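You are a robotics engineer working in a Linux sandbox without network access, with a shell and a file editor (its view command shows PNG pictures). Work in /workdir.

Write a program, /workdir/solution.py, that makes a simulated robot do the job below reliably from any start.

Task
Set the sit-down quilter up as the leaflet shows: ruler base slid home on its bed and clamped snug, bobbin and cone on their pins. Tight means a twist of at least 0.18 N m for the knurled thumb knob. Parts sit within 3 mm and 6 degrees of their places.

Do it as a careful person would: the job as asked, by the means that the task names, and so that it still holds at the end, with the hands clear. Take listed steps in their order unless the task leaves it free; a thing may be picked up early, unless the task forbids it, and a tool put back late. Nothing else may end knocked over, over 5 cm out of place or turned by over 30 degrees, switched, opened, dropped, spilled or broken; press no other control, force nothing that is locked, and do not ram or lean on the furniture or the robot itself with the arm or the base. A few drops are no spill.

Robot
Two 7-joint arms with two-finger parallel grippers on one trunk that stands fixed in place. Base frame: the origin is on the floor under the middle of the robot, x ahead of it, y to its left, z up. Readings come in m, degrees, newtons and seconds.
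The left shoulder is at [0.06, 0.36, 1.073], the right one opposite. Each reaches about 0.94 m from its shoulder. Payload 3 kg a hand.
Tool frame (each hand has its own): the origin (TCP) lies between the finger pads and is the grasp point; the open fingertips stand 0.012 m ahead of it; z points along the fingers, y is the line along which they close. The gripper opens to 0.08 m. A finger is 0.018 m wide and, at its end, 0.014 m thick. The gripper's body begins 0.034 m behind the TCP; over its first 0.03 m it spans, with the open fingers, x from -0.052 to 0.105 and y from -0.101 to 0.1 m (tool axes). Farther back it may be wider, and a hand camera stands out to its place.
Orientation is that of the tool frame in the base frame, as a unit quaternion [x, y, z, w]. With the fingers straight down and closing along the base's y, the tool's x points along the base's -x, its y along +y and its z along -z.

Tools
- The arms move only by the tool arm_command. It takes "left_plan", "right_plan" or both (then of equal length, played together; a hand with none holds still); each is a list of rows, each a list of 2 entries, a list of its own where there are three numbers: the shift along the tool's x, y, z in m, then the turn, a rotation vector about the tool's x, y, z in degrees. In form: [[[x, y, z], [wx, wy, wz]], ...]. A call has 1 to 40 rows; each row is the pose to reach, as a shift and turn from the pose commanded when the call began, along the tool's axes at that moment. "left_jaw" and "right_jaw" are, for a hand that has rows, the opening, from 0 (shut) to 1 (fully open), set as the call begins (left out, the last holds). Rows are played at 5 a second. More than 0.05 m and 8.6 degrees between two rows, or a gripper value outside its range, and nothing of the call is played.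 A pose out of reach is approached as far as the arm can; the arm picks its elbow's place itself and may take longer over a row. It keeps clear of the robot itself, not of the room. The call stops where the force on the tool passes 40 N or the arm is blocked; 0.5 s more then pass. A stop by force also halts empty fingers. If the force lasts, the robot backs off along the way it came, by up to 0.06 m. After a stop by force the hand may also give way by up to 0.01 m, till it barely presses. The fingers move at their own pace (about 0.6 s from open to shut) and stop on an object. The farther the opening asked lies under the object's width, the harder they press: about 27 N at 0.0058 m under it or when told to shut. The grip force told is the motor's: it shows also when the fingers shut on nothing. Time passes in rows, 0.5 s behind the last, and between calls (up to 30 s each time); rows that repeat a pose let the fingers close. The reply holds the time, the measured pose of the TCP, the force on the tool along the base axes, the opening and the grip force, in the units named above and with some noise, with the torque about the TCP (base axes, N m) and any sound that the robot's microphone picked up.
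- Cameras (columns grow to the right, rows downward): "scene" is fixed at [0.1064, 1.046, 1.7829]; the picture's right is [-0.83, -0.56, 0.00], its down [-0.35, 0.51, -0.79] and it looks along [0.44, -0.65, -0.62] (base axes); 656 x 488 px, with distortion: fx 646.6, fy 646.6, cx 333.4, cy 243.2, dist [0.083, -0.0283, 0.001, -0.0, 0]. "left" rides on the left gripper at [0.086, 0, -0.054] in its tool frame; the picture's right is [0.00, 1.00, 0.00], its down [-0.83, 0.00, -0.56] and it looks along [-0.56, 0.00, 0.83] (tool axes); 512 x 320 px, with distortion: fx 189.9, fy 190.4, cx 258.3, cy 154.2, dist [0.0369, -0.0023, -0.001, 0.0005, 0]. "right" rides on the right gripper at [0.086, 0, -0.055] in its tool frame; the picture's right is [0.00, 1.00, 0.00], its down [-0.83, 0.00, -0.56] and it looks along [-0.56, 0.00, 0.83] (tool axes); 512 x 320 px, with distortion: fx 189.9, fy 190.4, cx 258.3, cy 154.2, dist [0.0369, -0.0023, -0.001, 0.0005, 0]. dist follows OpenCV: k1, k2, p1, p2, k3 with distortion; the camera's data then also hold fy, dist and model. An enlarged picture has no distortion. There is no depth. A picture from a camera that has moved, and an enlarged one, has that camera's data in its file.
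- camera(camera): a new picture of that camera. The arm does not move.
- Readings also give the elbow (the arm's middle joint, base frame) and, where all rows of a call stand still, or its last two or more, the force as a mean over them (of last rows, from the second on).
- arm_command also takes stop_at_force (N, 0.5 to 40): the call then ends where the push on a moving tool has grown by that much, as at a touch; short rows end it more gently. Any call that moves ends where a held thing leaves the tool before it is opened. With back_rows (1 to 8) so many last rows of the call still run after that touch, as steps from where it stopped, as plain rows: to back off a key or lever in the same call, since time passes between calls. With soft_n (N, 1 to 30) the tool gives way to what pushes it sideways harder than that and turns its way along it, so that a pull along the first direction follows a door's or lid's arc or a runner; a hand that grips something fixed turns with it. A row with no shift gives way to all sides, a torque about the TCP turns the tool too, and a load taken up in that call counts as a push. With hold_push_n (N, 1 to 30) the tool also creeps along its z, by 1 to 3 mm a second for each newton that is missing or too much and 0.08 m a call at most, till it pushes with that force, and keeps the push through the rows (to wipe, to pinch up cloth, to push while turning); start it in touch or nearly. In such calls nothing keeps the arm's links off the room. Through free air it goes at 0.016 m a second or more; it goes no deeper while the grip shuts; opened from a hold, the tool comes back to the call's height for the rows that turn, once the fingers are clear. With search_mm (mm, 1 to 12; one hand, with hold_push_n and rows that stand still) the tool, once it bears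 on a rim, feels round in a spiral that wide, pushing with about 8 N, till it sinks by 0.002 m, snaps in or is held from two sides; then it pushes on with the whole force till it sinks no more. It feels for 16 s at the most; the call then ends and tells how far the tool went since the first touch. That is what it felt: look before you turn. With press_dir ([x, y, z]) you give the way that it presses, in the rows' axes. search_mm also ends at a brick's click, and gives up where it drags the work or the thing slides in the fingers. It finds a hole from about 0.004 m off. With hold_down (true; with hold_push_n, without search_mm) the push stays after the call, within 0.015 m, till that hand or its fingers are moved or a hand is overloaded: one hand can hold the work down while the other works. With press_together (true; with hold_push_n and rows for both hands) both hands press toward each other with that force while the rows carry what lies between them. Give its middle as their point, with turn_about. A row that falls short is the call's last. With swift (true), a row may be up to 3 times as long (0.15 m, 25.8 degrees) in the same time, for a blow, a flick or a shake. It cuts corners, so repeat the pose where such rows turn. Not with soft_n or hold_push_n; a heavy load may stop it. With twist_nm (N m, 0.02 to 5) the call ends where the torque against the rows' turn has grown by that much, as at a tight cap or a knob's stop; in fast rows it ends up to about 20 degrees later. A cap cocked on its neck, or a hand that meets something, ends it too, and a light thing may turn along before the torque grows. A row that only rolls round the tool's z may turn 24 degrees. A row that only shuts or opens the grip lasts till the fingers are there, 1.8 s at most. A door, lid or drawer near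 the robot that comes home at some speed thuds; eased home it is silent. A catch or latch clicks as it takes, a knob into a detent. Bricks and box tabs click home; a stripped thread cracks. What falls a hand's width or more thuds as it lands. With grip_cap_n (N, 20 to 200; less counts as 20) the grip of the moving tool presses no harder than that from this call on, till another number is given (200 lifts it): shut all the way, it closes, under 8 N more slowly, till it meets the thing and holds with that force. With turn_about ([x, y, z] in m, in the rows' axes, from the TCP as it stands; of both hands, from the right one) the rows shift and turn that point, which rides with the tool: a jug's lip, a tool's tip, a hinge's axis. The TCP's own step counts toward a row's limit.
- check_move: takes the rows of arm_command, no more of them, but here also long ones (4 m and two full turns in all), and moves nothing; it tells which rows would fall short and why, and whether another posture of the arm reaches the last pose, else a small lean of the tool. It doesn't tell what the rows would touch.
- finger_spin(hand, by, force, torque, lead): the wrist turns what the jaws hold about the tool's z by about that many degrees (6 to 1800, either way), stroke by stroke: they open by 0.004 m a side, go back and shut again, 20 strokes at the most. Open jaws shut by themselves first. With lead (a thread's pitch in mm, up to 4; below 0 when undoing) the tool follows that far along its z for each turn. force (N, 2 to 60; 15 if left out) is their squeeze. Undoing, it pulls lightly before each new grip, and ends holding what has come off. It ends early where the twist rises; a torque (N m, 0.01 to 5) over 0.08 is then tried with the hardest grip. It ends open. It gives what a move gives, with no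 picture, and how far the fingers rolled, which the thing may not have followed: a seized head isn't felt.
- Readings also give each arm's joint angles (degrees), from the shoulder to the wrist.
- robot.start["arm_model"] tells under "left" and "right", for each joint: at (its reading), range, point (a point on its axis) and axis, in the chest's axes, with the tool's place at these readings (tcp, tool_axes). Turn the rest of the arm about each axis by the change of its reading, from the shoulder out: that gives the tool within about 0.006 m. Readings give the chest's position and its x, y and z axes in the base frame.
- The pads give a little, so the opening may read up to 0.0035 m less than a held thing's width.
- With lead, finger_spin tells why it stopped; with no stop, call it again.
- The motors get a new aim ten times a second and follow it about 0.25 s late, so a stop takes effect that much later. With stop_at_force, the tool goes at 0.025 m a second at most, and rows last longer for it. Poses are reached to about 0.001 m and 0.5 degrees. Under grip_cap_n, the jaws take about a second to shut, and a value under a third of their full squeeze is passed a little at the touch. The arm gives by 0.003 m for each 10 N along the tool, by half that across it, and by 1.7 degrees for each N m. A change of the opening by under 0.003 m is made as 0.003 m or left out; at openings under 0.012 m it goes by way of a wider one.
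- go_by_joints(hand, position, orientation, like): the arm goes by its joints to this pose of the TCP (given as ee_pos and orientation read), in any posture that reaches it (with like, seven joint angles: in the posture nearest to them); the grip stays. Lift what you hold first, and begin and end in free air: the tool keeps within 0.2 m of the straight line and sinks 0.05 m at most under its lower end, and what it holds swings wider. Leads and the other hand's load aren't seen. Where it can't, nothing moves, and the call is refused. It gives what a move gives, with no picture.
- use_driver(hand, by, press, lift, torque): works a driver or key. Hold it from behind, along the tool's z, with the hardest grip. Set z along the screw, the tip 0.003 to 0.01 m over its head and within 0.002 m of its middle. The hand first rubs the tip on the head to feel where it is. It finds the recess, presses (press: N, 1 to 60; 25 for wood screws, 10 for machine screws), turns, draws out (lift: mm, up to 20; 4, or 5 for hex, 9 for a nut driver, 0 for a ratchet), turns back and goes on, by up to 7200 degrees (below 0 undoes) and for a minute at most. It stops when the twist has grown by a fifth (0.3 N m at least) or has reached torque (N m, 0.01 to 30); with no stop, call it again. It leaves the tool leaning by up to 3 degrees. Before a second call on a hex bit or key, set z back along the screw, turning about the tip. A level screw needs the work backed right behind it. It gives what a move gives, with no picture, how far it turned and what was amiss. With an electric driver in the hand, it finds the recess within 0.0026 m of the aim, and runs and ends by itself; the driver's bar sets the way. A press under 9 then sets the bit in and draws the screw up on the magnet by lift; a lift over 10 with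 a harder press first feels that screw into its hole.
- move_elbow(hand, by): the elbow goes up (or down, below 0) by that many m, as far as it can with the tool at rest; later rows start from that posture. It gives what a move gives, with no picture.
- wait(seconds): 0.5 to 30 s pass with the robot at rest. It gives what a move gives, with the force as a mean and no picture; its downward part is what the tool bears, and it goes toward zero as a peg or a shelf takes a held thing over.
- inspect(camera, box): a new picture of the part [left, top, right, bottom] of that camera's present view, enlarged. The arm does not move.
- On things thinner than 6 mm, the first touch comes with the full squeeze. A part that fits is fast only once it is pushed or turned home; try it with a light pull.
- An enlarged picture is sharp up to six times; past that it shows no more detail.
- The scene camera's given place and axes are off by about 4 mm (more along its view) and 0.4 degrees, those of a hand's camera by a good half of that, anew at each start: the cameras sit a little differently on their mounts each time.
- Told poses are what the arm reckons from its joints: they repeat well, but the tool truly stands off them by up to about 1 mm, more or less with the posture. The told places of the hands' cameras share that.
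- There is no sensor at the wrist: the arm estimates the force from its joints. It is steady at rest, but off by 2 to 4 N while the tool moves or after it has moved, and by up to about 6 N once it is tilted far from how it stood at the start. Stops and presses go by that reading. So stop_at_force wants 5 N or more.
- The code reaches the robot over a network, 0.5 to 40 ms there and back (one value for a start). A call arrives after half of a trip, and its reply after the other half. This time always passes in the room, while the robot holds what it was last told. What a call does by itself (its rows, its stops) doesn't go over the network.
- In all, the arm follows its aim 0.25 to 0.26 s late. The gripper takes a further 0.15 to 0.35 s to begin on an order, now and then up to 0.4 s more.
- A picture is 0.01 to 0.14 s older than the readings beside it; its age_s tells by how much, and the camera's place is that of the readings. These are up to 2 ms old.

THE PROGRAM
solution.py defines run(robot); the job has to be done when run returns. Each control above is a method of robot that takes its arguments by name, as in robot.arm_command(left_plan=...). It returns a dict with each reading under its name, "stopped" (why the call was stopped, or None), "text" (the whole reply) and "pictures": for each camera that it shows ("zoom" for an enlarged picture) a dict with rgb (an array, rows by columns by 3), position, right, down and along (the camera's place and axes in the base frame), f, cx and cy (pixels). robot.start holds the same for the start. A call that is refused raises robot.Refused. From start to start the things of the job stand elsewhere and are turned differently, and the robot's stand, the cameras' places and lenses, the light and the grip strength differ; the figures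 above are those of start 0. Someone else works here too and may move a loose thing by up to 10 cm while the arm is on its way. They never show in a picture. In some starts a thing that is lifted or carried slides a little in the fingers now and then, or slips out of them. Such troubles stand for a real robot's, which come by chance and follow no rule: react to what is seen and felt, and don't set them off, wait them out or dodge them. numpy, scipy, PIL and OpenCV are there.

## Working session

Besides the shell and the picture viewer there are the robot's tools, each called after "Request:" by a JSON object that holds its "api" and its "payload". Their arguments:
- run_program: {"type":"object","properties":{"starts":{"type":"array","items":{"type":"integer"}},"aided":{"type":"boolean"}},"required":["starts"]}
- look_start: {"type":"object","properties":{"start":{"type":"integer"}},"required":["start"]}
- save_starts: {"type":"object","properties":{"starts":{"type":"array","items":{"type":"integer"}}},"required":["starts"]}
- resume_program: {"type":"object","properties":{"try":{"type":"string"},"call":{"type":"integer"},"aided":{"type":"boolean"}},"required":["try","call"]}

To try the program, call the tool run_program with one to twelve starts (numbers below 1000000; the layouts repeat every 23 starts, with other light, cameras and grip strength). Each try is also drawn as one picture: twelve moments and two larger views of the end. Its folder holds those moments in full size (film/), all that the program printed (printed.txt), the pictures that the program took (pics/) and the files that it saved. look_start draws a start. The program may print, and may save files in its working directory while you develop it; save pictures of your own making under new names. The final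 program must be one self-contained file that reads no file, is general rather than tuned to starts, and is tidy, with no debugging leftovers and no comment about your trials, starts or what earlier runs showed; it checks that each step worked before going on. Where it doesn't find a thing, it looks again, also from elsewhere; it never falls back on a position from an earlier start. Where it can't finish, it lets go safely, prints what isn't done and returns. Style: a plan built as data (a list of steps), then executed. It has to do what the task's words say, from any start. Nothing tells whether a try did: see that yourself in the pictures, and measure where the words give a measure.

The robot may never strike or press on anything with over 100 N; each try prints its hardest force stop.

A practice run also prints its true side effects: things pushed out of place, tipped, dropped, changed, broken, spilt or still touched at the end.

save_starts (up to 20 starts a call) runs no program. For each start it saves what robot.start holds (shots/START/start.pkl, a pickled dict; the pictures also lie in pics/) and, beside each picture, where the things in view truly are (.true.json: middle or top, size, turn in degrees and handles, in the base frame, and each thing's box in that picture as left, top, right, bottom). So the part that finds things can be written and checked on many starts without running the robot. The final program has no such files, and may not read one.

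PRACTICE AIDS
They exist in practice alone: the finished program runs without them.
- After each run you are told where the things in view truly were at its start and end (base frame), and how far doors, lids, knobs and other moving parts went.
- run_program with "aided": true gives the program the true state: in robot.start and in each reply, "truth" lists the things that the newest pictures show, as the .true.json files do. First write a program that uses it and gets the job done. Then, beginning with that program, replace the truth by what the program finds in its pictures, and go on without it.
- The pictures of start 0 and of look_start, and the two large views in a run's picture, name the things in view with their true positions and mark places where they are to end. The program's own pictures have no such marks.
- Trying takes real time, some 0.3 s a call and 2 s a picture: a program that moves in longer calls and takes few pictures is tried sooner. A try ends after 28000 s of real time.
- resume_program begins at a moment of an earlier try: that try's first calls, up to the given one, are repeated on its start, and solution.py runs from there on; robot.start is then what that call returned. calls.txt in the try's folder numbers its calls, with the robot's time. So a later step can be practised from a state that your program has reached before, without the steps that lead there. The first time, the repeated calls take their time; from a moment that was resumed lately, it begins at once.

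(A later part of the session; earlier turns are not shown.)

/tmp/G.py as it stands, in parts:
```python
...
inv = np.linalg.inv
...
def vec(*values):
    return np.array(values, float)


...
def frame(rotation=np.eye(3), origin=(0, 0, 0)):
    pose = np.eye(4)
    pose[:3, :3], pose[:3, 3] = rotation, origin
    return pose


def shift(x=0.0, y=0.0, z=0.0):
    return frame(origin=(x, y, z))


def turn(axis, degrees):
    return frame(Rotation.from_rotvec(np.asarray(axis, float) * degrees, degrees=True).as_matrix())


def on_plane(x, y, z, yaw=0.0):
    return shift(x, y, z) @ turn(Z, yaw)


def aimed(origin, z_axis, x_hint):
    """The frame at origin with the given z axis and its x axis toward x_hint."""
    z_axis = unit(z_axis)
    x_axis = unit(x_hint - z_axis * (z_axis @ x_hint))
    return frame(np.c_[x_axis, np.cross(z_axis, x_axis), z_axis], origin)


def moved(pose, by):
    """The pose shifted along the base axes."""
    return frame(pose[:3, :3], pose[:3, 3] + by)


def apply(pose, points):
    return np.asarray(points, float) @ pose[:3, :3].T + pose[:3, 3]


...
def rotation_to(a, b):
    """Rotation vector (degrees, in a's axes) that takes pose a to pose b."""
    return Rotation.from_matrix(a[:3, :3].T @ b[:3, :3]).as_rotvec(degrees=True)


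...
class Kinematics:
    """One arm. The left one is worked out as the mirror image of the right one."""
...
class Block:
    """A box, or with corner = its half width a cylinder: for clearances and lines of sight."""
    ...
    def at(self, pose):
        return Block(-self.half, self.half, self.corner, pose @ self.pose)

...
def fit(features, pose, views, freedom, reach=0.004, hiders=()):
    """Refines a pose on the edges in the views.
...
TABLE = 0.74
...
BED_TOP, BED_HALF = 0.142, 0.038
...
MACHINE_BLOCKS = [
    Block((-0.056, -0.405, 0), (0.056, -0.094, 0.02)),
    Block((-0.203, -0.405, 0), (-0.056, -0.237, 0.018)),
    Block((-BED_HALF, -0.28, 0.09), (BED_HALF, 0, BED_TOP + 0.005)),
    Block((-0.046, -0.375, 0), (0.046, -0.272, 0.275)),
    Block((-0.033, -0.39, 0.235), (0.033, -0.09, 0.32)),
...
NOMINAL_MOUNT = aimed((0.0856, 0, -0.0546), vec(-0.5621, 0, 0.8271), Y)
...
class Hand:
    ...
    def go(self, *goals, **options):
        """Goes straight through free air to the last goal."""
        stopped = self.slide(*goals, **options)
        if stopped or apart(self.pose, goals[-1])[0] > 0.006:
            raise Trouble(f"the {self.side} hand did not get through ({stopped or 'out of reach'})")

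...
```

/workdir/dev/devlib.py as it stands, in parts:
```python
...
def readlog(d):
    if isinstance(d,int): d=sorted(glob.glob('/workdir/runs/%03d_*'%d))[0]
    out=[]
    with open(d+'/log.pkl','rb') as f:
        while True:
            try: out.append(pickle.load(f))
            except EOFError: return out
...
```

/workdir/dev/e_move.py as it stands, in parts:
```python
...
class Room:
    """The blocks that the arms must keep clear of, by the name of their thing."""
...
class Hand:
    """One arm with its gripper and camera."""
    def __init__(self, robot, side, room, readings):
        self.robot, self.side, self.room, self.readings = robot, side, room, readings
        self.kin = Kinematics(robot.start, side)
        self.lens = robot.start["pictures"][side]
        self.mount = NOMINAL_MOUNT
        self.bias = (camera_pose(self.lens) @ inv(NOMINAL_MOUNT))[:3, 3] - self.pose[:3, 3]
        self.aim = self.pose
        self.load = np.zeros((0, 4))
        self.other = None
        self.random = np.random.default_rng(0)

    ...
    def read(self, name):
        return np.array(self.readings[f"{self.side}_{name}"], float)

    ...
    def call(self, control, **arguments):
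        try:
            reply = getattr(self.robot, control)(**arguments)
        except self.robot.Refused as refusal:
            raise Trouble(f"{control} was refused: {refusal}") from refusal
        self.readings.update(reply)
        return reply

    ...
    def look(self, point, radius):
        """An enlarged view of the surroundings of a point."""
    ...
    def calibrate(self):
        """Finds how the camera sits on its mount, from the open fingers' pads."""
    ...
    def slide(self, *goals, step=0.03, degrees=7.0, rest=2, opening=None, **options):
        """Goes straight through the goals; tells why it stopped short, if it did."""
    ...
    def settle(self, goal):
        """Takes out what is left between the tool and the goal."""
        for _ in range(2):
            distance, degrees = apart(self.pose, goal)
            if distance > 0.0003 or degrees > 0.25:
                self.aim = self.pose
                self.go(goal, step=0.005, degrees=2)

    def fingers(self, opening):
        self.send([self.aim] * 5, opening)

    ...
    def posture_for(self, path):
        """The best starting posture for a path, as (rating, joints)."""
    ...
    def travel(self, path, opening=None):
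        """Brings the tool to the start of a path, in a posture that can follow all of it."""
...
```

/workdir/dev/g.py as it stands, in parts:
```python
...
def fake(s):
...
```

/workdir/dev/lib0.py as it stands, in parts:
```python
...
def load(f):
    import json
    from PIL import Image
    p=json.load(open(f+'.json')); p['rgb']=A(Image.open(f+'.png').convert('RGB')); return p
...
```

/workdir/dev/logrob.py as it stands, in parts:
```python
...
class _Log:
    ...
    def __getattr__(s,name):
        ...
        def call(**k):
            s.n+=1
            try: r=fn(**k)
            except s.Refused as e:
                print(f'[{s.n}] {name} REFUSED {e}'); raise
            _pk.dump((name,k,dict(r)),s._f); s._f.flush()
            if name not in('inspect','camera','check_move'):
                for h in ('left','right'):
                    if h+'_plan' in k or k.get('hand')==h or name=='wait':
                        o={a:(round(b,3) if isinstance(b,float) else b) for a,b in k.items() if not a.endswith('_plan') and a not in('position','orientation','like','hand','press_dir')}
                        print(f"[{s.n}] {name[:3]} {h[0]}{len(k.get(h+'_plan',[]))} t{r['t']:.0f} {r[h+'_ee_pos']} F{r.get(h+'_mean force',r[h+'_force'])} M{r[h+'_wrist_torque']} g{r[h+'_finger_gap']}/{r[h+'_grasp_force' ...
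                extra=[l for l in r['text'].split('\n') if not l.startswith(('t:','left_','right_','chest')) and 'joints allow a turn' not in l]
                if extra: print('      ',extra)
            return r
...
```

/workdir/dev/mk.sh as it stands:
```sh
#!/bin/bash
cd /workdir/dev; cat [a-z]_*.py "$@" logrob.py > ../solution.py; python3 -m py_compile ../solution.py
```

```bash
cd /workdir/dev; cat > t15.py <<'E'
from g import *
res={}
for s in (1,5,8,9,0):
  S,M,room,L,R=fake(s)
  for psi,yaw in((0,45),(15,30),(20,30),(20,40)):
    for y in (0.2,0.27):
      for pitch in (60,80):
       for hy in (0.2,0.28):
        for hyaw in (0,30):
         for way in(1,-1):
          g=shift(-0.058,-0.028+0.073*np.tan(np.radians(psi)),0.003)@turn(Z,-psi)@aimed((0,0,0),X,-Y)
          Be=M@on_plane(TABLE_FRONT-0.022,y,PLATE,yaw)@turn(X,180)@shift(*-g[:2,3])
          G0=Be@g
          hang=M@shift(-0.18,hy,0.24)@turn(Z,hyaw)@turn(Y,pitch)@aimed((0,0,0),X,Y)
          path=[G0@shift(z=-0.04),G0,moved(G0,0.04*Z),hang,hang@turn(Z,90*way),hang@turn(Z,180*way),M@shift(0,0.15,BED_TOP+0.003)@g,M@shift(0,-0.034,BED_TOP)@g,M@shift(0,-0.034,BED_TOP)@g@shift(z=-0.05)]
          r,q=L.posture_for(path); res.setdefault((psi,yaw,y,pitch,hy,hyaw,way),[]).append(round(float(r),2))
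for k,v in sorted(res.items(),key=lambda kv:-min(kv[1])-0.01*sum(kv[1]))[:25]: print(k,v)
E
time python3 t15.py
```

```text
(0, 45, 0.27, 60, 0.2, 30, 1) [-0.02, -1.33, 0.59, 0.68, -0.77]
(0, 45, 0.27, 60, 0.28, 30, 1) [-0.19, -1.64, 0.19, 0.36, -0.87]
(0, 45, 0.27, 80, 0.2, 30, 1) [-0.7, -1.66, -0.25, 0.06, -1.4]
(0, 45, 0.2, 60, 0.28, 30, 1) [-0.18, -1.79, 0.37, 0.4, -0.94]
(0, 45, 0.27, 80, 0.28, 30, 1) [-1.14, -1.82, -0.49, -0.73, -1.63]
(0, 45, 0.2, 80, 0.28, 30, 1) [-1.37, -1.82, -0.52, -0.67, -1.69]
(0, 45, 0.2, 80, 0.2, 30, 1) [-0.85, -1.94, -0.23, -0.08, -1.36]
(0, 45, 0.2, 60, 0.2, 30, 1) [-0.12, -1.97, 0.6, 0.69, -0.82]
(0, 45, 0.27, 80, 0.2, 0, 1) [-1.59, -2.42, -1.32, -0.99, -1.9]
(0, 45, 0.2, 60, 0.2, 0, 1) [-0.21, -2.46, -0.74, -0.41, -1.4]
(20, 40, 0.2, 80, 0.28, 0, -1) [-1.38, -0.93, -1.48, -2.44, -1.49]
(0, 45, 0.2, 80, 0.28, 0, 1) [-1.44, -2.43, -1.6, -1.34, -2.28]
(20, 40, 0.27, 80, 0.28, 0, -1) [-1.53, -0.98, -1.55, -2.47, -1.49]
(0, 45, 0.2, 80, 0.2, 0, 1) [-1.48, -2.49, -1.17, -1.3, -2.27]
(0, 45, 0.27, 80, 0.28, 0, 1) [-1.67, -2.5, -1.58, -0.9, -1.99]
(20, 40, 0.2, 60, 0.2, 0, 1) [-2.16, -2.28, -2.55, -1.41, -2.5]
(20, 30, 0.2, 80, 0.28, 30, 1) [-2.57, -2.19, -2.0, -2.17, -2.51]
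(20, 40, 0.2, 80, 0.2, 0, -1) [-1.56, -1.01, -1.6, -2.63, -1.23]
(20, 40, 0.2, 60, 0.28, 30, 1) [-2.06, -2.35, -2.06, -0.99, -2.62]
(20, 40, 0.2, 80, 0.28, 30, -1) [-2.11, -1.06, -1.8, -2.64, -1.56]
(20, 40, 0.27, 60, 0.28, 30, 1) [-1.4, -2.65, -2.06, -0.99, -2.59]
(20, 40, 0.27, 60, 0.2, 0, 1) [-2.18, -2.27, -2.43, -1.59, -2.64]
(20, 40, 0.2, 60, 0.2, 30, 1) [-1.9, -2.58, -1.9, -0.82, -2.73]
(20, 30, 0.2, 60, 0.2, 0, 1) [-2.16, -2.74, -2.04, -0.97, -2.68]
(20, 40, 0.27, 80, 0.2, 0, -1) [-1.57, -0.97, -1.67, -2.77, -1.52]
real	1m2.742s
user	1m2.803s
sys	0m0.116s
```

```bash
cd /workdir/dev; cat > x0.py <<'E'
def mk(robot,M=None):
    room=Room(); rd=dict(robot.start); L=Hand(robot,'left',room,rd); R=Hand(robot,'right',room,rd); L.other=R; R.other=L
    room.things['table']=[b.at(M) for b in (TABLE_TOP,TABLE_FRAME,LEAFLET,REGULATOR)]
    room.things['machine']=[b.at(M) for b in MACHINE_BLOCKS+PINS]
    return room,L,R
def viewpose(point,az,el,dist,roll=0):
    d=turn(Z,az)[:3,:3]@vec(np.cos(np.radians(el)),0,-np.sin(np.radians(el)))
    return aimed(point-dist*d,d,turn(Z,az)[:3,:3]@Y)@turn(Z,roll)@inv(NOMINAL_MOUNT)
def up(P,h): return moved(P,h*Z)
M=on_plane(0.8305,0.2086,TABLE,-0.1)
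def scenezoom(L,point,r):
    p=L.robot.start['pictures']['scene'] if 'scene' in L.robot.start.get('pictures',{}) else None
    pos,ri,dn,al=vec(0.1064,1.046,1.7829),vec(-0.83,-0.56,0),vec(-0.35,0.51,-0.79),vec(0.44,-0.65,-0.62)
    d=point-pos; u=333+646*(d@ri)/(d@al); v=243+646*(d@dn)/(d@al); w=646*r/(d@al)
    L.call('inspect',camera='scene',box=[int(max(0,u-1.34*w)),int(max(0,v-w)),int(min(655,u+1.34*w)),int(min(487,v+w))])
E
cat > e8.py <<'E'
def run(robot):
    room,L,R=mk(robot,M)
    L.calibrate()
    B=on_plane(0.7432,0.4673,TABLE+PLATE,-8.26)@turn(X,180)
    g=aimed((0.005,-0.0476,STUD[2]),Z,-X)
    ge=aimed((-0.056,-0.028,0.003),X,-Y)
    Be=M@on_plane(TABLE_FRONT-0.022,0.27,PLATE,45)@turn(X,180)@shift(*-ge[:2,3])
    path=[up(B@g,0.08),B@g,up(B@g,0.04),up(Be@g,0.04),Be@g,up(Be@g,0.1)]
    L.travel(path,0.06)
    L.go(B@g); L.settle(B@g); L.fingers(0); L.fingers(0)
    L.go(up(B@g,0.04),step=0.01); L.call('wait',seconds=1); L.look(apply(L.pose,(0,0,0.03)),0.2)
    L.go(up(Be@g,0.04),step=0.015,degrees=4)
    print(L.slide(up(Be@g,0.0005),step=0.008))
    L.fingers(0.06); L.go(up(Be@g,0.16))
    v=L.look(apply(Be,(0.01,-0.02,0)),0.2)
    B2,sh=fit([PLATE_UNDERSIDE],Be,[v],vec(.01,.01,.0005,.1,.1,4),0.006); print(sh,(inv(Be)@B2)[:3,3],rotation_to(Be,B2))
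    room.things['base']=[b.at(B2) for b in BRACKET+[RODS,Block((FRONT,OPEN_END,0),(BACK,SHUT_END,PLATE))]]
    G0=B2@ge
    L.travel([G0@shift(z=-0.045),G0,up(G0,0.05)],0.04)
    L.settle(G0@shift(z=-0.045)); L.look(apply(L.pose,(0,0,0.06)),0.2)
    L.go(G0,step=0.01); L.settle(G0); L.call('wait',seconds=1); L.fingers(0); L.fingers(0); scenezoom(L,G0[:3,3],0.2)
    L.go(up(G0,0.05),step=0.008); L.call('wait',seconds=1); scenezoom(L,G0[:3,3],0.2); L.look(apply(L.pose,(0,0,0.06)),0.2)
E
./mk.sh x0.py e8.py
```

```text
(no output)
```

Request:
{"api": "run_program", "payload": {"starts": [0]}}

```text
start 0: the program ran to its end; ended at 47 s after 35 calls; force stops 0; side effects: rb base is still touched; picture: runs/010_start0/film.png
truly, at the start (base frame, m): slotted ruler base middle [0.759, 0.491, 0.783], turned 82.0 degrees; clamp jaw middle [0.649, 0.255, 0.761], turned -62.0 degrees; thrust washer middle [0.68, 0.195, 0.758], turned -62.0 degrees; brass bobbin middle [0.618, 0.018, 0.745], turned -83.0 degrees; quilting thread cone middle [0.682, -0.239, 0.79], turned 164.0 degrees; knurled thumb knob middle [0.704, 0.149, 0.772], turned -62.0 degrees
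truly, at the end (base frame, m): slotted ruler base middle [0.593, 0.529, 0.833], turned 135.0 degrees; clamp jaw middle [0.649, 0.255, 0.761], turned -62.0 degrees; thrust washer middle [0.68, 0.195, 0.758], turned -62.0 degrees; brass bobbin middle [0.618, 0.018, 0.745], turned -83.0 degrees; quilting thread cone middle [0.682, -0.239, 0.79], turned 164.0 degrees; knurled thumb knob middle [0.704, 0.149, 0.772], turned -62.0 degrees; small ribbed board middle [0.675, 0.206, 0.75], turned -62.0 degrees
cpu 1 [33] wai r0 t47 [0.5225,-0.1559,1.1633] F[0.94,-0.31,-1.77] M[0.08,-0.08,0.0] g0.0801/0.0 q[18,-10,5,116,1,74,23] {'seconds': 1}
```

```bash
cd /workdir/dev; cat > last.sh <<'E'
#!/bin/bash
# last.sh [n pics] [cols] : montage of the last n zooms of the newest run
cd /workdir/dev; python3 - "$@" <<'P'
import sys,glob,devlib as D,os
a=sys.argv[1:]; n=int(a[0]) if a else 6; cols=int(a[1]) if len(a)>1 else 3
d=a[2] if len(a)>2 else sorted(glob.glob('/workdir/runs/*_start*'))[-1]
L=D.readlog(d); z=[(i,r['pictures']['zoom']['rgb']) for i,(nm,k,r) in enumerate(L) if nm=='inspect'][-n:]
import cv2
z=[(i,p if p.shape[1]==512 else cv2.resize(p,(430,320),interpolation=cv2.INTER_AREA)) for i,p in z]
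print(d,[i for i,_ in z]); D.show([p for _,p in z],cols)
P
E
chmod +x last.sh; grep -v "wai r0" ../runs/010_start0/trace.txt | cut -c1-170; ./last.sh 6 3
```

```text
[3] arm l18 t5 [0.7551,0.5136,0.8947] F[0.73,0.61,-0.92] M[0.03,0.08,0.06] g0.0601/0.0 q[-10,40,-4,87,3,53,-22] {'left_jaw': 0.75} 
[4] arm l5 t6 [0.7551,0.5134,0.814] F[0.85,0.25,0.17] M[0.06,0.03,0.18] g0.0601/0.0 q[-10,48,-3,86,3,46,-22]  
[5] arm l3 t7 [0.755,0.5134,0.8151] F[0.36,-0.32,-0.08] M[0.09,-0.01,0.14] g0.0601/0.0 q[-10,47,-3,86,3,46,-22]  
[6] arm l3 t8 [0.7544,0.5142,0.814] F[1.16,0.13,0.56] M[0.05,0.03,0.19] g0.0601/0.1 q[-10,47,-3,86,3,46,-23]  
[7] arm l5 t10 [0.7544,0.5142,0.8141] F[1.09,0.43,0.69] M[-0.11,0.25,0.21] g0.0268/27.0 q[-10,47,-3,86,3,46,-23] {'left_jaw': 0.0} 
[8] arm l5 t12 [0.7544,0.5142,0.8141] F[1.07,0.63,0.73] M[0.22,-0.17,0.3] g0.0268/27.0 q[-10,47,-3,86,3,46,-23] {'left_jaw': 0.0} 
[9] arm l7 t14 [0.7545,0.5142,0.8543] F[-0.06,-0.56,-4.18] M[0.25,0.18,0.24] g0.0268/27.1 q[-10,44,-3,87,3,50,-22]  
[10] wai l0 t15 [0.7545,0.5142,0.8543] F[-0.05,-0.51,-4.36] M[0.25,0.18,0.23] g0.0268/27.3 q[-10,43,-3,87,3,50,-22] {'seconds': 1} 
[12] arm l16 t19 [0.5736,0.537,0.8549] F[0.69,-1.01,-3.95] M[0.13,0.29,0.21] g0.0268/27.2 q[-4,20,-15,128,9,33,19]  
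[13] arm l7 t21 [0.5731,0.537,0.8164] F[1.22,0.49,-2.22] M[-0.05,-0.19,0.14] g0.0266/26.9 q[-5,25,-13,128,12,28,17]  
None
[14] arm l5 t23 [0.5732,0.5372,0.8154] F[0.08,-0.13,-0.87] M[-0.07,-0.14,0.19] g0.0596/0.0 q[-5,25,-13,128,12,28,17] {'left_jaw': 0.75} 
[15] arm l8 t25 [0.5733,0.5374,0.9753] F[0.44,0.46,-0.69] M[0.1,0.21,0.16] g0.0596/0.1 q[-1,6,-18,126,2,48,24]  
0.8144821 [ 0.002  -0.0017  0.0001] [ 0.0007 -0.002  -0.0901]
[17] go_ l0 t26 [0.5249,0.4493,0.9118] F[0.2,0.7,-0.8] M[0.08,0.11,0.3] g0.0596/0.1 q[11,10,-14,131,-28,59,46]  
[18] go_ l0 t28 [0.5118,0.398,0.8983] F[-0.3,1.5,-2.9] M[0.27,0.16,-0.05] g0.0596/0.1 q[20,15,-7,135,-58,70,67]  
[19] go_ l0 t29 [0.537,0.3031,0.9098] F[-0.4,-0.9,-2.6] M[0.09,-0.19,0.02] g0.0596/0.2 q[33,19,-3,139,-89,81,89]  
[20] go_ l0 t31 [0.5126,0.4499,0.743] F[0.1,-1.5,-3.2] M[0.07,-0.34,0.21] g0.0596/0.1 q[27,50,-12,139,-117,85,101]  
[21] arm l3 t32 [0.5127,0.4499,0.7431] F[-0.35,-1.54,-2.68] M[0.09,-0.24,0.14] g0.0396/0.1 q[27,50,-12,138,-117,85,100] {'left_jaw': 0.5} 
[22] arm l3 t33 [0.5119,0.4491,0.743] F[0.21,-1.18,-2.77] M[0.14,-0.36,0.05] g0.0396/0.0 q[27,50,-12,139,-117,86,102]  
[23] arm l3 t34 [0.512,0.4506,0.743] F[0.24,-2.15,-4.5] M[0.26,-0.51,0.11] g0.0396/0.0 q[27,50,-12,139,-117,85,101]  
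[25] arm l7 t36 [0.5437,0.4824,0.7426] F[-0.29,-2.5,-2.03] M[-0.05,-0.31,0.13] g0.0396/0.0 q[24,51,-16,135,-122,82,100]  
[26] arm l3 t37 [0.5444,0.4814,0.7426] F[-1.21,-2.35,-2.57] M[-0.02,-0.3,0.0] g0.0396/0.0 q[24,51,-15,134,-122,82,100]  
[27] arm l3 t38 [0.5443,0.4814,0.7426] F[-1.37,-2.44,-2.46] M[-0.02,-0.31,0.01] g0.0396/0.0 q[24,51,-15,134,-122,82,100]  
[28] wai l0 t40 [0.5443,0.4814,0.7426] F[-1.35,-2.42,-2.46] M[-0.03,-0.29,0.01] g0.0396/0.1 q[24,51,-15,134,-122,82,100] {'seconds': 1} 
[29] arm l5 t42 [0.5445,0.4814,0.743] F[-1.37,-1.51,-1.04] M[-0.03,-0.21,-0.12] g0.0059/27.3 q[24,51,-16,135,-122,82,100] {'left_jaw': 0.0} 
[30] arm l5 t43 [0.5445,0.4814,0.743] F[-1.22,-1.28,-0.44] M[-0.06,-0.21,-0.14] g0.0059/27.1 q[24,51,-16,135,-122,82,100] {'left_jaw': 0.0} 
[32] arm l9 t46 [0.5436,0.4818,0.7932] F[0.08,-1.7,-7.23] M[-0.03,-0.04,0.08] g0.0059/26.6 q[26,41,-18,141,-124,80,97]  
[33] wai l0 t47 [0.5436,0.4819,0.7932] F[0.02,-1.74,-7.4] M[-0.01,-0.03,0.08] g0.0059/27.4 q[26,41,-18,141,-124,80,97] {'seconds': 1} 
/workdir/runs/010_start0 [11, 16, 24, 31, 34, 35]
```

View /workdir/pics/a.png

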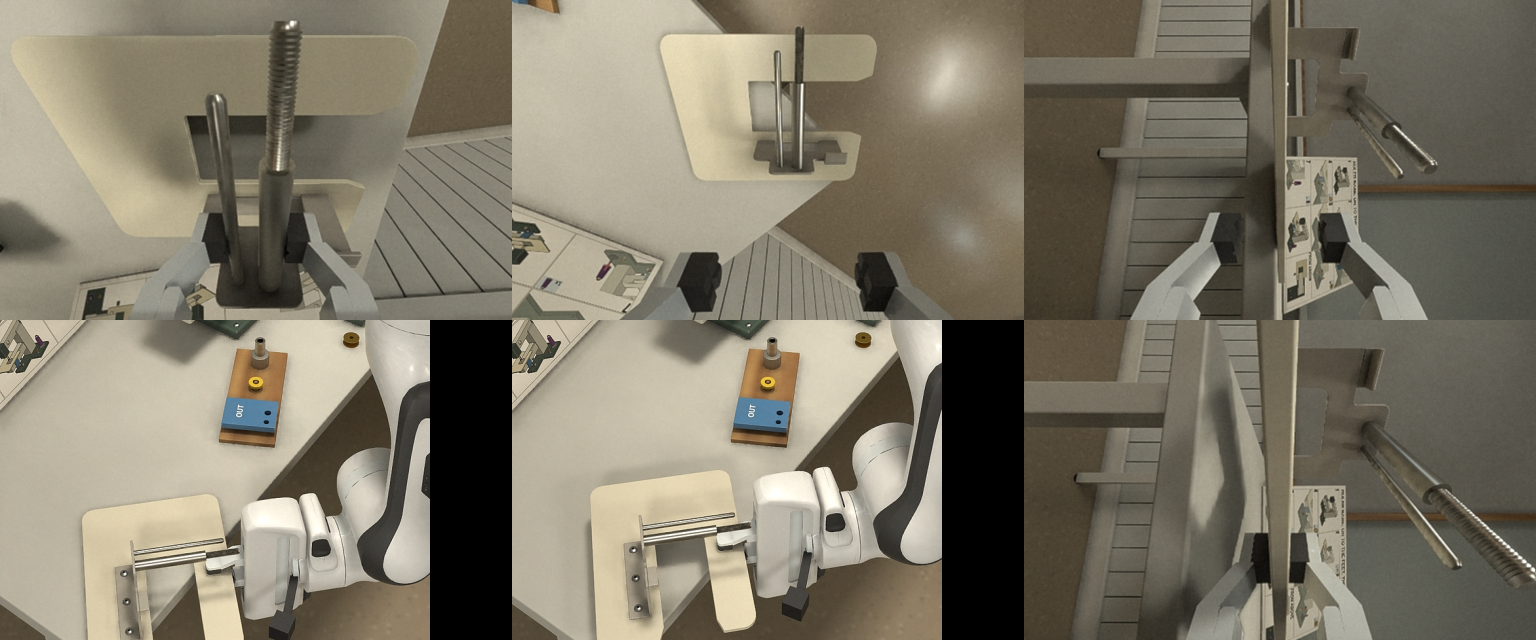

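```bash
cd /workdir/dev; python3 - <<'E'
s=open('e_move.py').read()
s=s.replace('''        self.kin = Kinematics(robot.start, side)
        self.lens = robot.start["pictures"][side]
''','''        self.kin = Kinematics(robot.start, side)
        self.lens = robot.start["pictures"][side]
''')
open('e_move.py','w').write(s)
s=open('logrob.py').read()
s=s.replace("if h+'_plan' in k or k.get('hand')==h or name=='wait':","if h+'_plan' in k or k.get('hand')==h or (name=='wait' and h=='left'):")
open('logrob.py','w').write(s)
E
cat >> x0.py <<'E'
def resumed(robot,s=0):
    import pickle
    st=pickle.load(open(f'/workdir/shots/{s}/start.pkl','rb')); now=dict(robot.start); robot.start=st
    room,L,R=mk(robot,M); L.readings.update(now); L.aim=L.pose; R.aim=R.pose
    return room,L,R
E
cat > e9.py <<'E'
def run(robot):
    print({k:v for k,v in robot.start.items() if k not in('pictures','text')}.keys())
    room,L,R=resumed(robot)
E
./mk.sh x0.py e9.py; tail -5 ../runs/010_start0/calls.txt
```

```text
31 43.3 s inspect
32 45.6 s arm_command
33 47.1 s wait
34 47.1 s inspect
35 47.1 s inspect
```

Request:
{"api": "resume_program", "payload": {"try": "010_start0", "call": 33}}

```text
start 0: the program ran to its end; ended at 47 s after 0 calls; force stops 0; side effects: rb base is still touched; picture: runs/011_start0/film.png
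truly, at the start (base frame, m): slotted ruler base middle [0.759, 0.491, 0.783], turned 82.0 degrees; clamp jaw middle [0.649, 0.255, 0.761], turned -62.0 degrees; thrust washer middle [0.68, 0.195, 0.758], turned -62.0 degrees; brass bobbin middle [0.618, 0.018, 0.745], turned -83.0 degrees; quilting thread cone middle [0.682, -0.239, 0.79], turned 164.0 degrees; knurled thumb knob middle [0.704, 0.149, 0.772], turned -62.0 degrees
truly, at the end (base frame, m): slotted ruler base middle [0.593, 0.529, 0.833], turned 135.0 degrees; clamp jaw middle [0.649, 0.255, 0.761], turned -62.0 degrees; thrust washer middle [0.68, 0.195, 0.758], turned -62.0 degrees; brass bobbin middle [0.618, 0.018, 0.745], turned -83.0 degrees; quilting thread cone middle [0.682, -0.239, 0.79], turned 164.0 degrees; knurled thumb knob middle [0.704, 0.149, 0.772], turned -62.0 degrees; small ribbed board middle [0.675, 0.206, 0.75], turned -62.0 degrees
cpu 0 dict_keys(['stopped', 't', 'left_ee_pos', 'left_orientation', 'left_force', 'left_mean force', 'left_wrist_torque', 'left_finger_gap', 'left_grasp_force', 'left_joint angles', 'left_elbow', 'right_ee_
```

```bash
cd /workdir/dev; cat ../runs/011_start0/trace.txt | cut -c1-900; cat > e9.py <<'E'
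def run(robot):
    room,L,R=resumed(robot)
    def snap(): L.look(apply(L.pose,(0,0,0.06)),0.2)
    P=M@shift(-0.2,0.27,0.2)@frame((inv(M)@L.pose)[:3,:3])
    L.go(P,step=0.015); snap()
    for a in (-30,-50,-70,-90):
        L.go(P@turn(Z,a),degrees=4); L.call('wait',seconds=2); snap()
    L.go(P@turn(Z,-180),degrees=4); snap()
E
./mk.sh x0.py e9.py
```

```text
dict_keys(['stopped', 't', 'left_ee_pos', 'left_orientation', 'left_force', 'left_mean force', 'left_wrist_torque', 'left_finger_gap', 'left_grasp_force', 'left_joint angles', 'left_elbow', 'right_ee_pos', 'right_orientation', 'right_force', 'right_mean force', 'right_wrist_torque', 'right_finger_gap', 'right_grasp_force', 'right_joint angles', 'right_elbow', 'chest position', 'chest axes', 'arm_model'])
```

Request:
{"api": "resume_program", "payload": {"try": "010_start0", "call": 33}}

```text
start 0: the program ran to its end; ended at 69 s after 16 calls; force stops 0; side effects: rb base is still touched; picture: runs/012_start0/film.png
truly, at the start (base frame, m): slotted ruler base middle [0.759, 0.491, 0.783], turned 82.0 degrees; clamp jaw middle [0.649, 0.255, 0.761], turned -62.0 degrees; thrust washer middle [0.68, 0.195, 0.758], turned -62.0 degrees; brass bobbin middle [0.618, 0.018, 0.745], turned -83.0 degrees; quilting thread cone middle [0.682, -0.239, 0.79], turned 164.0 degrees; knurled thumb knob middle [0.704, 0.149, 0.772], turned -62.0 degrees
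truly, at the end (base frame, m): slotted ruler base middle [0.651, 0.554, 0.948], turned 145.0 degrees; clamp jaw middle [0.649, 0.255, 0.761], turned -62.0 degrees; thrust washer middle [0.68, 0.195, 0.758], turned -62.0 degrees; brass bobbin middle [0.618, 0.018, 0.745], turned -83.0 degrees; quilting thread cone middle [0.682, -0.239, 0.79], turned 164.0 degrees; knurled thumb knob middle [0.704, 0.149, 0.772], turned -62.0 degrees; small ribbed board middle [0.675, 0.206, 0.75], turned -62.0 degrees
cpu 0        ['left hand out of reach, approached as far as the arm can: row 1 (row 1: joint 5, 7 at its end (1 is at the shoulder); short by 0.001 m and 3.0 degrees)']
```

```bash
cd /workdir/dev; cat $(ls -d ../runs/*_start* | tail -1)/trace.txt | cut -c1-170; ./last.sh 6 3
```

```text
[1] arm l14 t50 [0.6308,0.4783,0.9401] F[0.66,-0.82,-6.94] M[-0.12,-0.03,-0.04] g0.0059/27.1 q[25,21,-23,137,-128,69,77]  
[3] arm l10 t53 [0.6313,0.4777,0.9395] F[-0.18,-1.49,-5.7] M[-0.32,-0.05,0.04] g0.0059/26.4 q[22,20,-20,137,-128,70,106]  
[4] wai l0 t56 [0.6312,0.4777,0.9395] F[-0.34,-1.65,-5.71] M[-0.33,-0.05,0.03] g0.0059/27.4 q[22,20,-20,137,-128,70,106] {'seconds': 2} 
[6] arm l8 t58 [0.6309,0.479,0.9397] F[-0.52,-2.18,-6.21] M[-0.2,0.01,0.12] g0.0059/27.0 q[-24,21,25,139,-135,80,118]  
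[7] wai l0 t60 [0.631,0.4789,0.9398] F[-0.24,-1.62,-6.55] M[-0.22,0.01,0.13] g0.0059/26.9 q[-24,21,25,139,-135,80,118] {'seconds': 2} 
[9] arm l7 t62 [0.6307,0.4781,0.9401] F[0.59,-1.14,-6.64] M[-0.2,-0.24,0.22] g0.0059/27.2 q[-67,45,65,142,-154,98,119]  
[10] wai l0 t64 [0.6307,0.478,0.9402] F[0.84,-0.94,-7.07] M[-0.2,-0.24,0.21] g0.0059/26.4 q[-67,45,65,142,-154,98,119] {'seconds': 2} 
[12] arm l7 t66 [0.6315,0.4769,0.9423] F[1.0,-1.6,-6.9] M[-0.2,-0.17,0.15] g0.0059/26.9 q[-75,58,71,143,-164,102,119]  
       ['left hand out of reach, approached as far as the arm can: row 4 (row 4: joint 5, 7 at its end (1 is at the shoulder); short by 0.002 m and 5.0 degrees)']
[13] wai l0 t68 [0.6315,0.4768,0.9423] F[0.9,-1.64,-6.94] M[-0.19,-0.17,0.13] g0.0059/26.6 q[-75,58,71,143,-164,102,119] {'seconds': 2} 
[15] arm l27 t69 [0.6316,0.4768,0.9423] F[0.3,-0.7,-6.2] M[-0.31,-0.14,-0.02] g0.0059/27.4 q[-75,59,71,143,-164,102,119]  
       ['left hand out of reach, approached as far as the arm can: row 1 (row 1: joint 5, 7 at its end (1 is at the shoulder); short by 0.001 m and 3.0 degrees)']
/workdir/runs/012_start0 [2, 5, 8, 11, 14, 16]
```

View /workdir/pics/a.png

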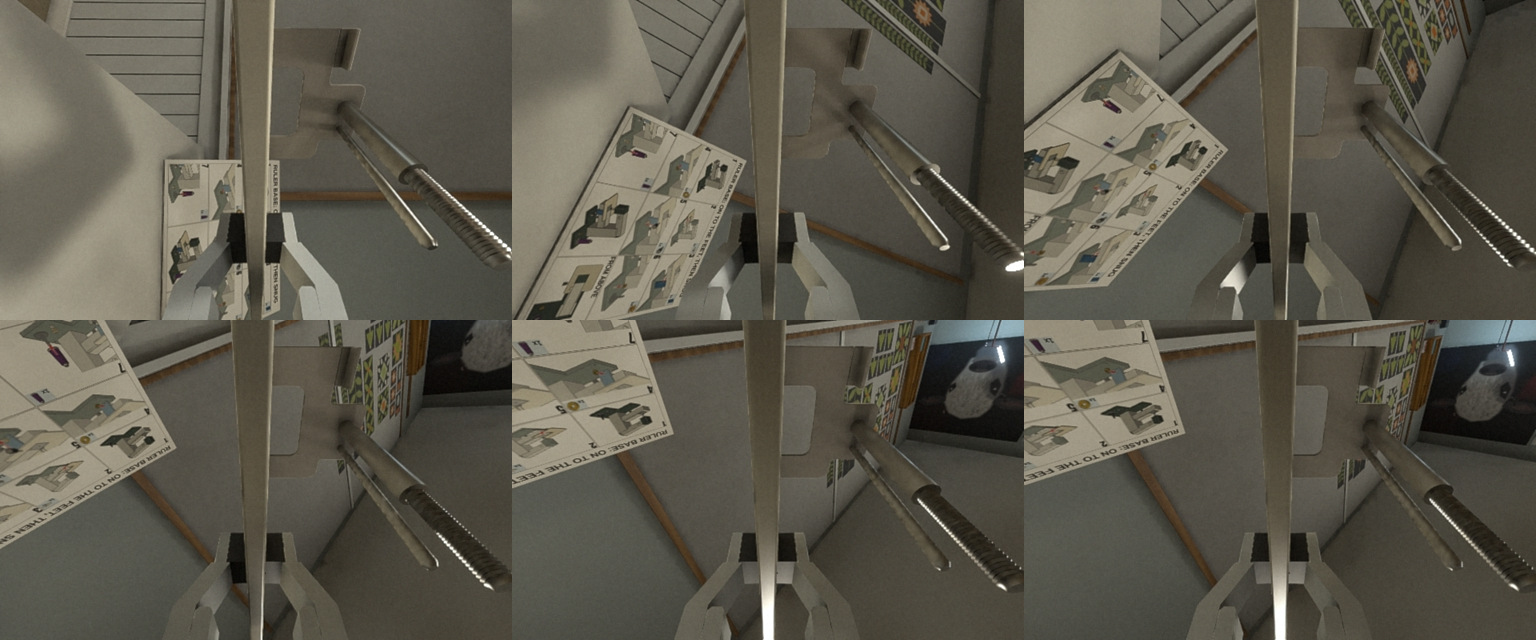

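```bash
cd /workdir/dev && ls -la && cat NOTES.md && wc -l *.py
```

```text
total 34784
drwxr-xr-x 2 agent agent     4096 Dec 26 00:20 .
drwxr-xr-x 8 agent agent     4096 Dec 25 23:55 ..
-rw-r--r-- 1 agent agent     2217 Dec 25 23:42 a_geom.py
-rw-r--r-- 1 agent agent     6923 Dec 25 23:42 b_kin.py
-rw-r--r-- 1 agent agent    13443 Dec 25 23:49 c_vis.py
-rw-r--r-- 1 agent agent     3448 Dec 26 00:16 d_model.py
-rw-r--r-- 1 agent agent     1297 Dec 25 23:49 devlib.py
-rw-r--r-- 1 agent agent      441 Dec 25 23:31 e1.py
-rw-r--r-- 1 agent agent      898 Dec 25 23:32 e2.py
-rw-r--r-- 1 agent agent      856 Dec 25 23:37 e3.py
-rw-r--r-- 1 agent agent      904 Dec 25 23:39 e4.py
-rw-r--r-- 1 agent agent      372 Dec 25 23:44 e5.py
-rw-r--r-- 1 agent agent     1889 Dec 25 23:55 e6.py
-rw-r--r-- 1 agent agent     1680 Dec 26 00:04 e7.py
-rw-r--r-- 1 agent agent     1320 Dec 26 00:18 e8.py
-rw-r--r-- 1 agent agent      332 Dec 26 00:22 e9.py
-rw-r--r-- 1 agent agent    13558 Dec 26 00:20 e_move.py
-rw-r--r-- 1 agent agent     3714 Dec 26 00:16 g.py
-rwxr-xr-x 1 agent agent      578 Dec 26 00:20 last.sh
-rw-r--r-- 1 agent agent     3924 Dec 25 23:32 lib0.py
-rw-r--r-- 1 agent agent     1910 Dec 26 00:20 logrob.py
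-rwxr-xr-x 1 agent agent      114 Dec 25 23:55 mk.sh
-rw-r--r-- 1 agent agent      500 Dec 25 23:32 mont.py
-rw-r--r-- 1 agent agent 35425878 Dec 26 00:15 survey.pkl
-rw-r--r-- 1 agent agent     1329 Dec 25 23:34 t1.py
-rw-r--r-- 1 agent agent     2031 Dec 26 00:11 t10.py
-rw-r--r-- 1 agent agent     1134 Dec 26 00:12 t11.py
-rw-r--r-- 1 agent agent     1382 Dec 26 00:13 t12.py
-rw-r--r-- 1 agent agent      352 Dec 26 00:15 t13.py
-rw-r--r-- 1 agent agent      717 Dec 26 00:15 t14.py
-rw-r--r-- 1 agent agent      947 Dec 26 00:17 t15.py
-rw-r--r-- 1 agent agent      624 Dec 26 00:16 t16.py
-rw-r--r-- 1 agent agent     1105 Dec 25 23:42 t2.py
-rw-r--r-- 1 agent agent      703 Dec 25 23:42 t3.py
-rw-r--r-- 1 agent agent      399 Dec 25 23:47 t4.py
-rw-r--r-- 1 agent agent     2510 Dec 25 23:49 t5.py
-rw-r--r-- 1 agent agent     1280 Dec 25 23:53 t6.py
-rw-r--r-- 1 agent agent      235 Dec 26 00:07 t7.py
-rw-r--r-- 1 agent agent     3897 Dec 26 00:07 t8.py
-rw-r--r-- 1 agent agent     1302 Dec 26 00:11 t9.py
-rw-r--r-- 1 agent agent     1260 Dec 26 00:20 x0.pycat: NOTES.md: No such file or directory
```

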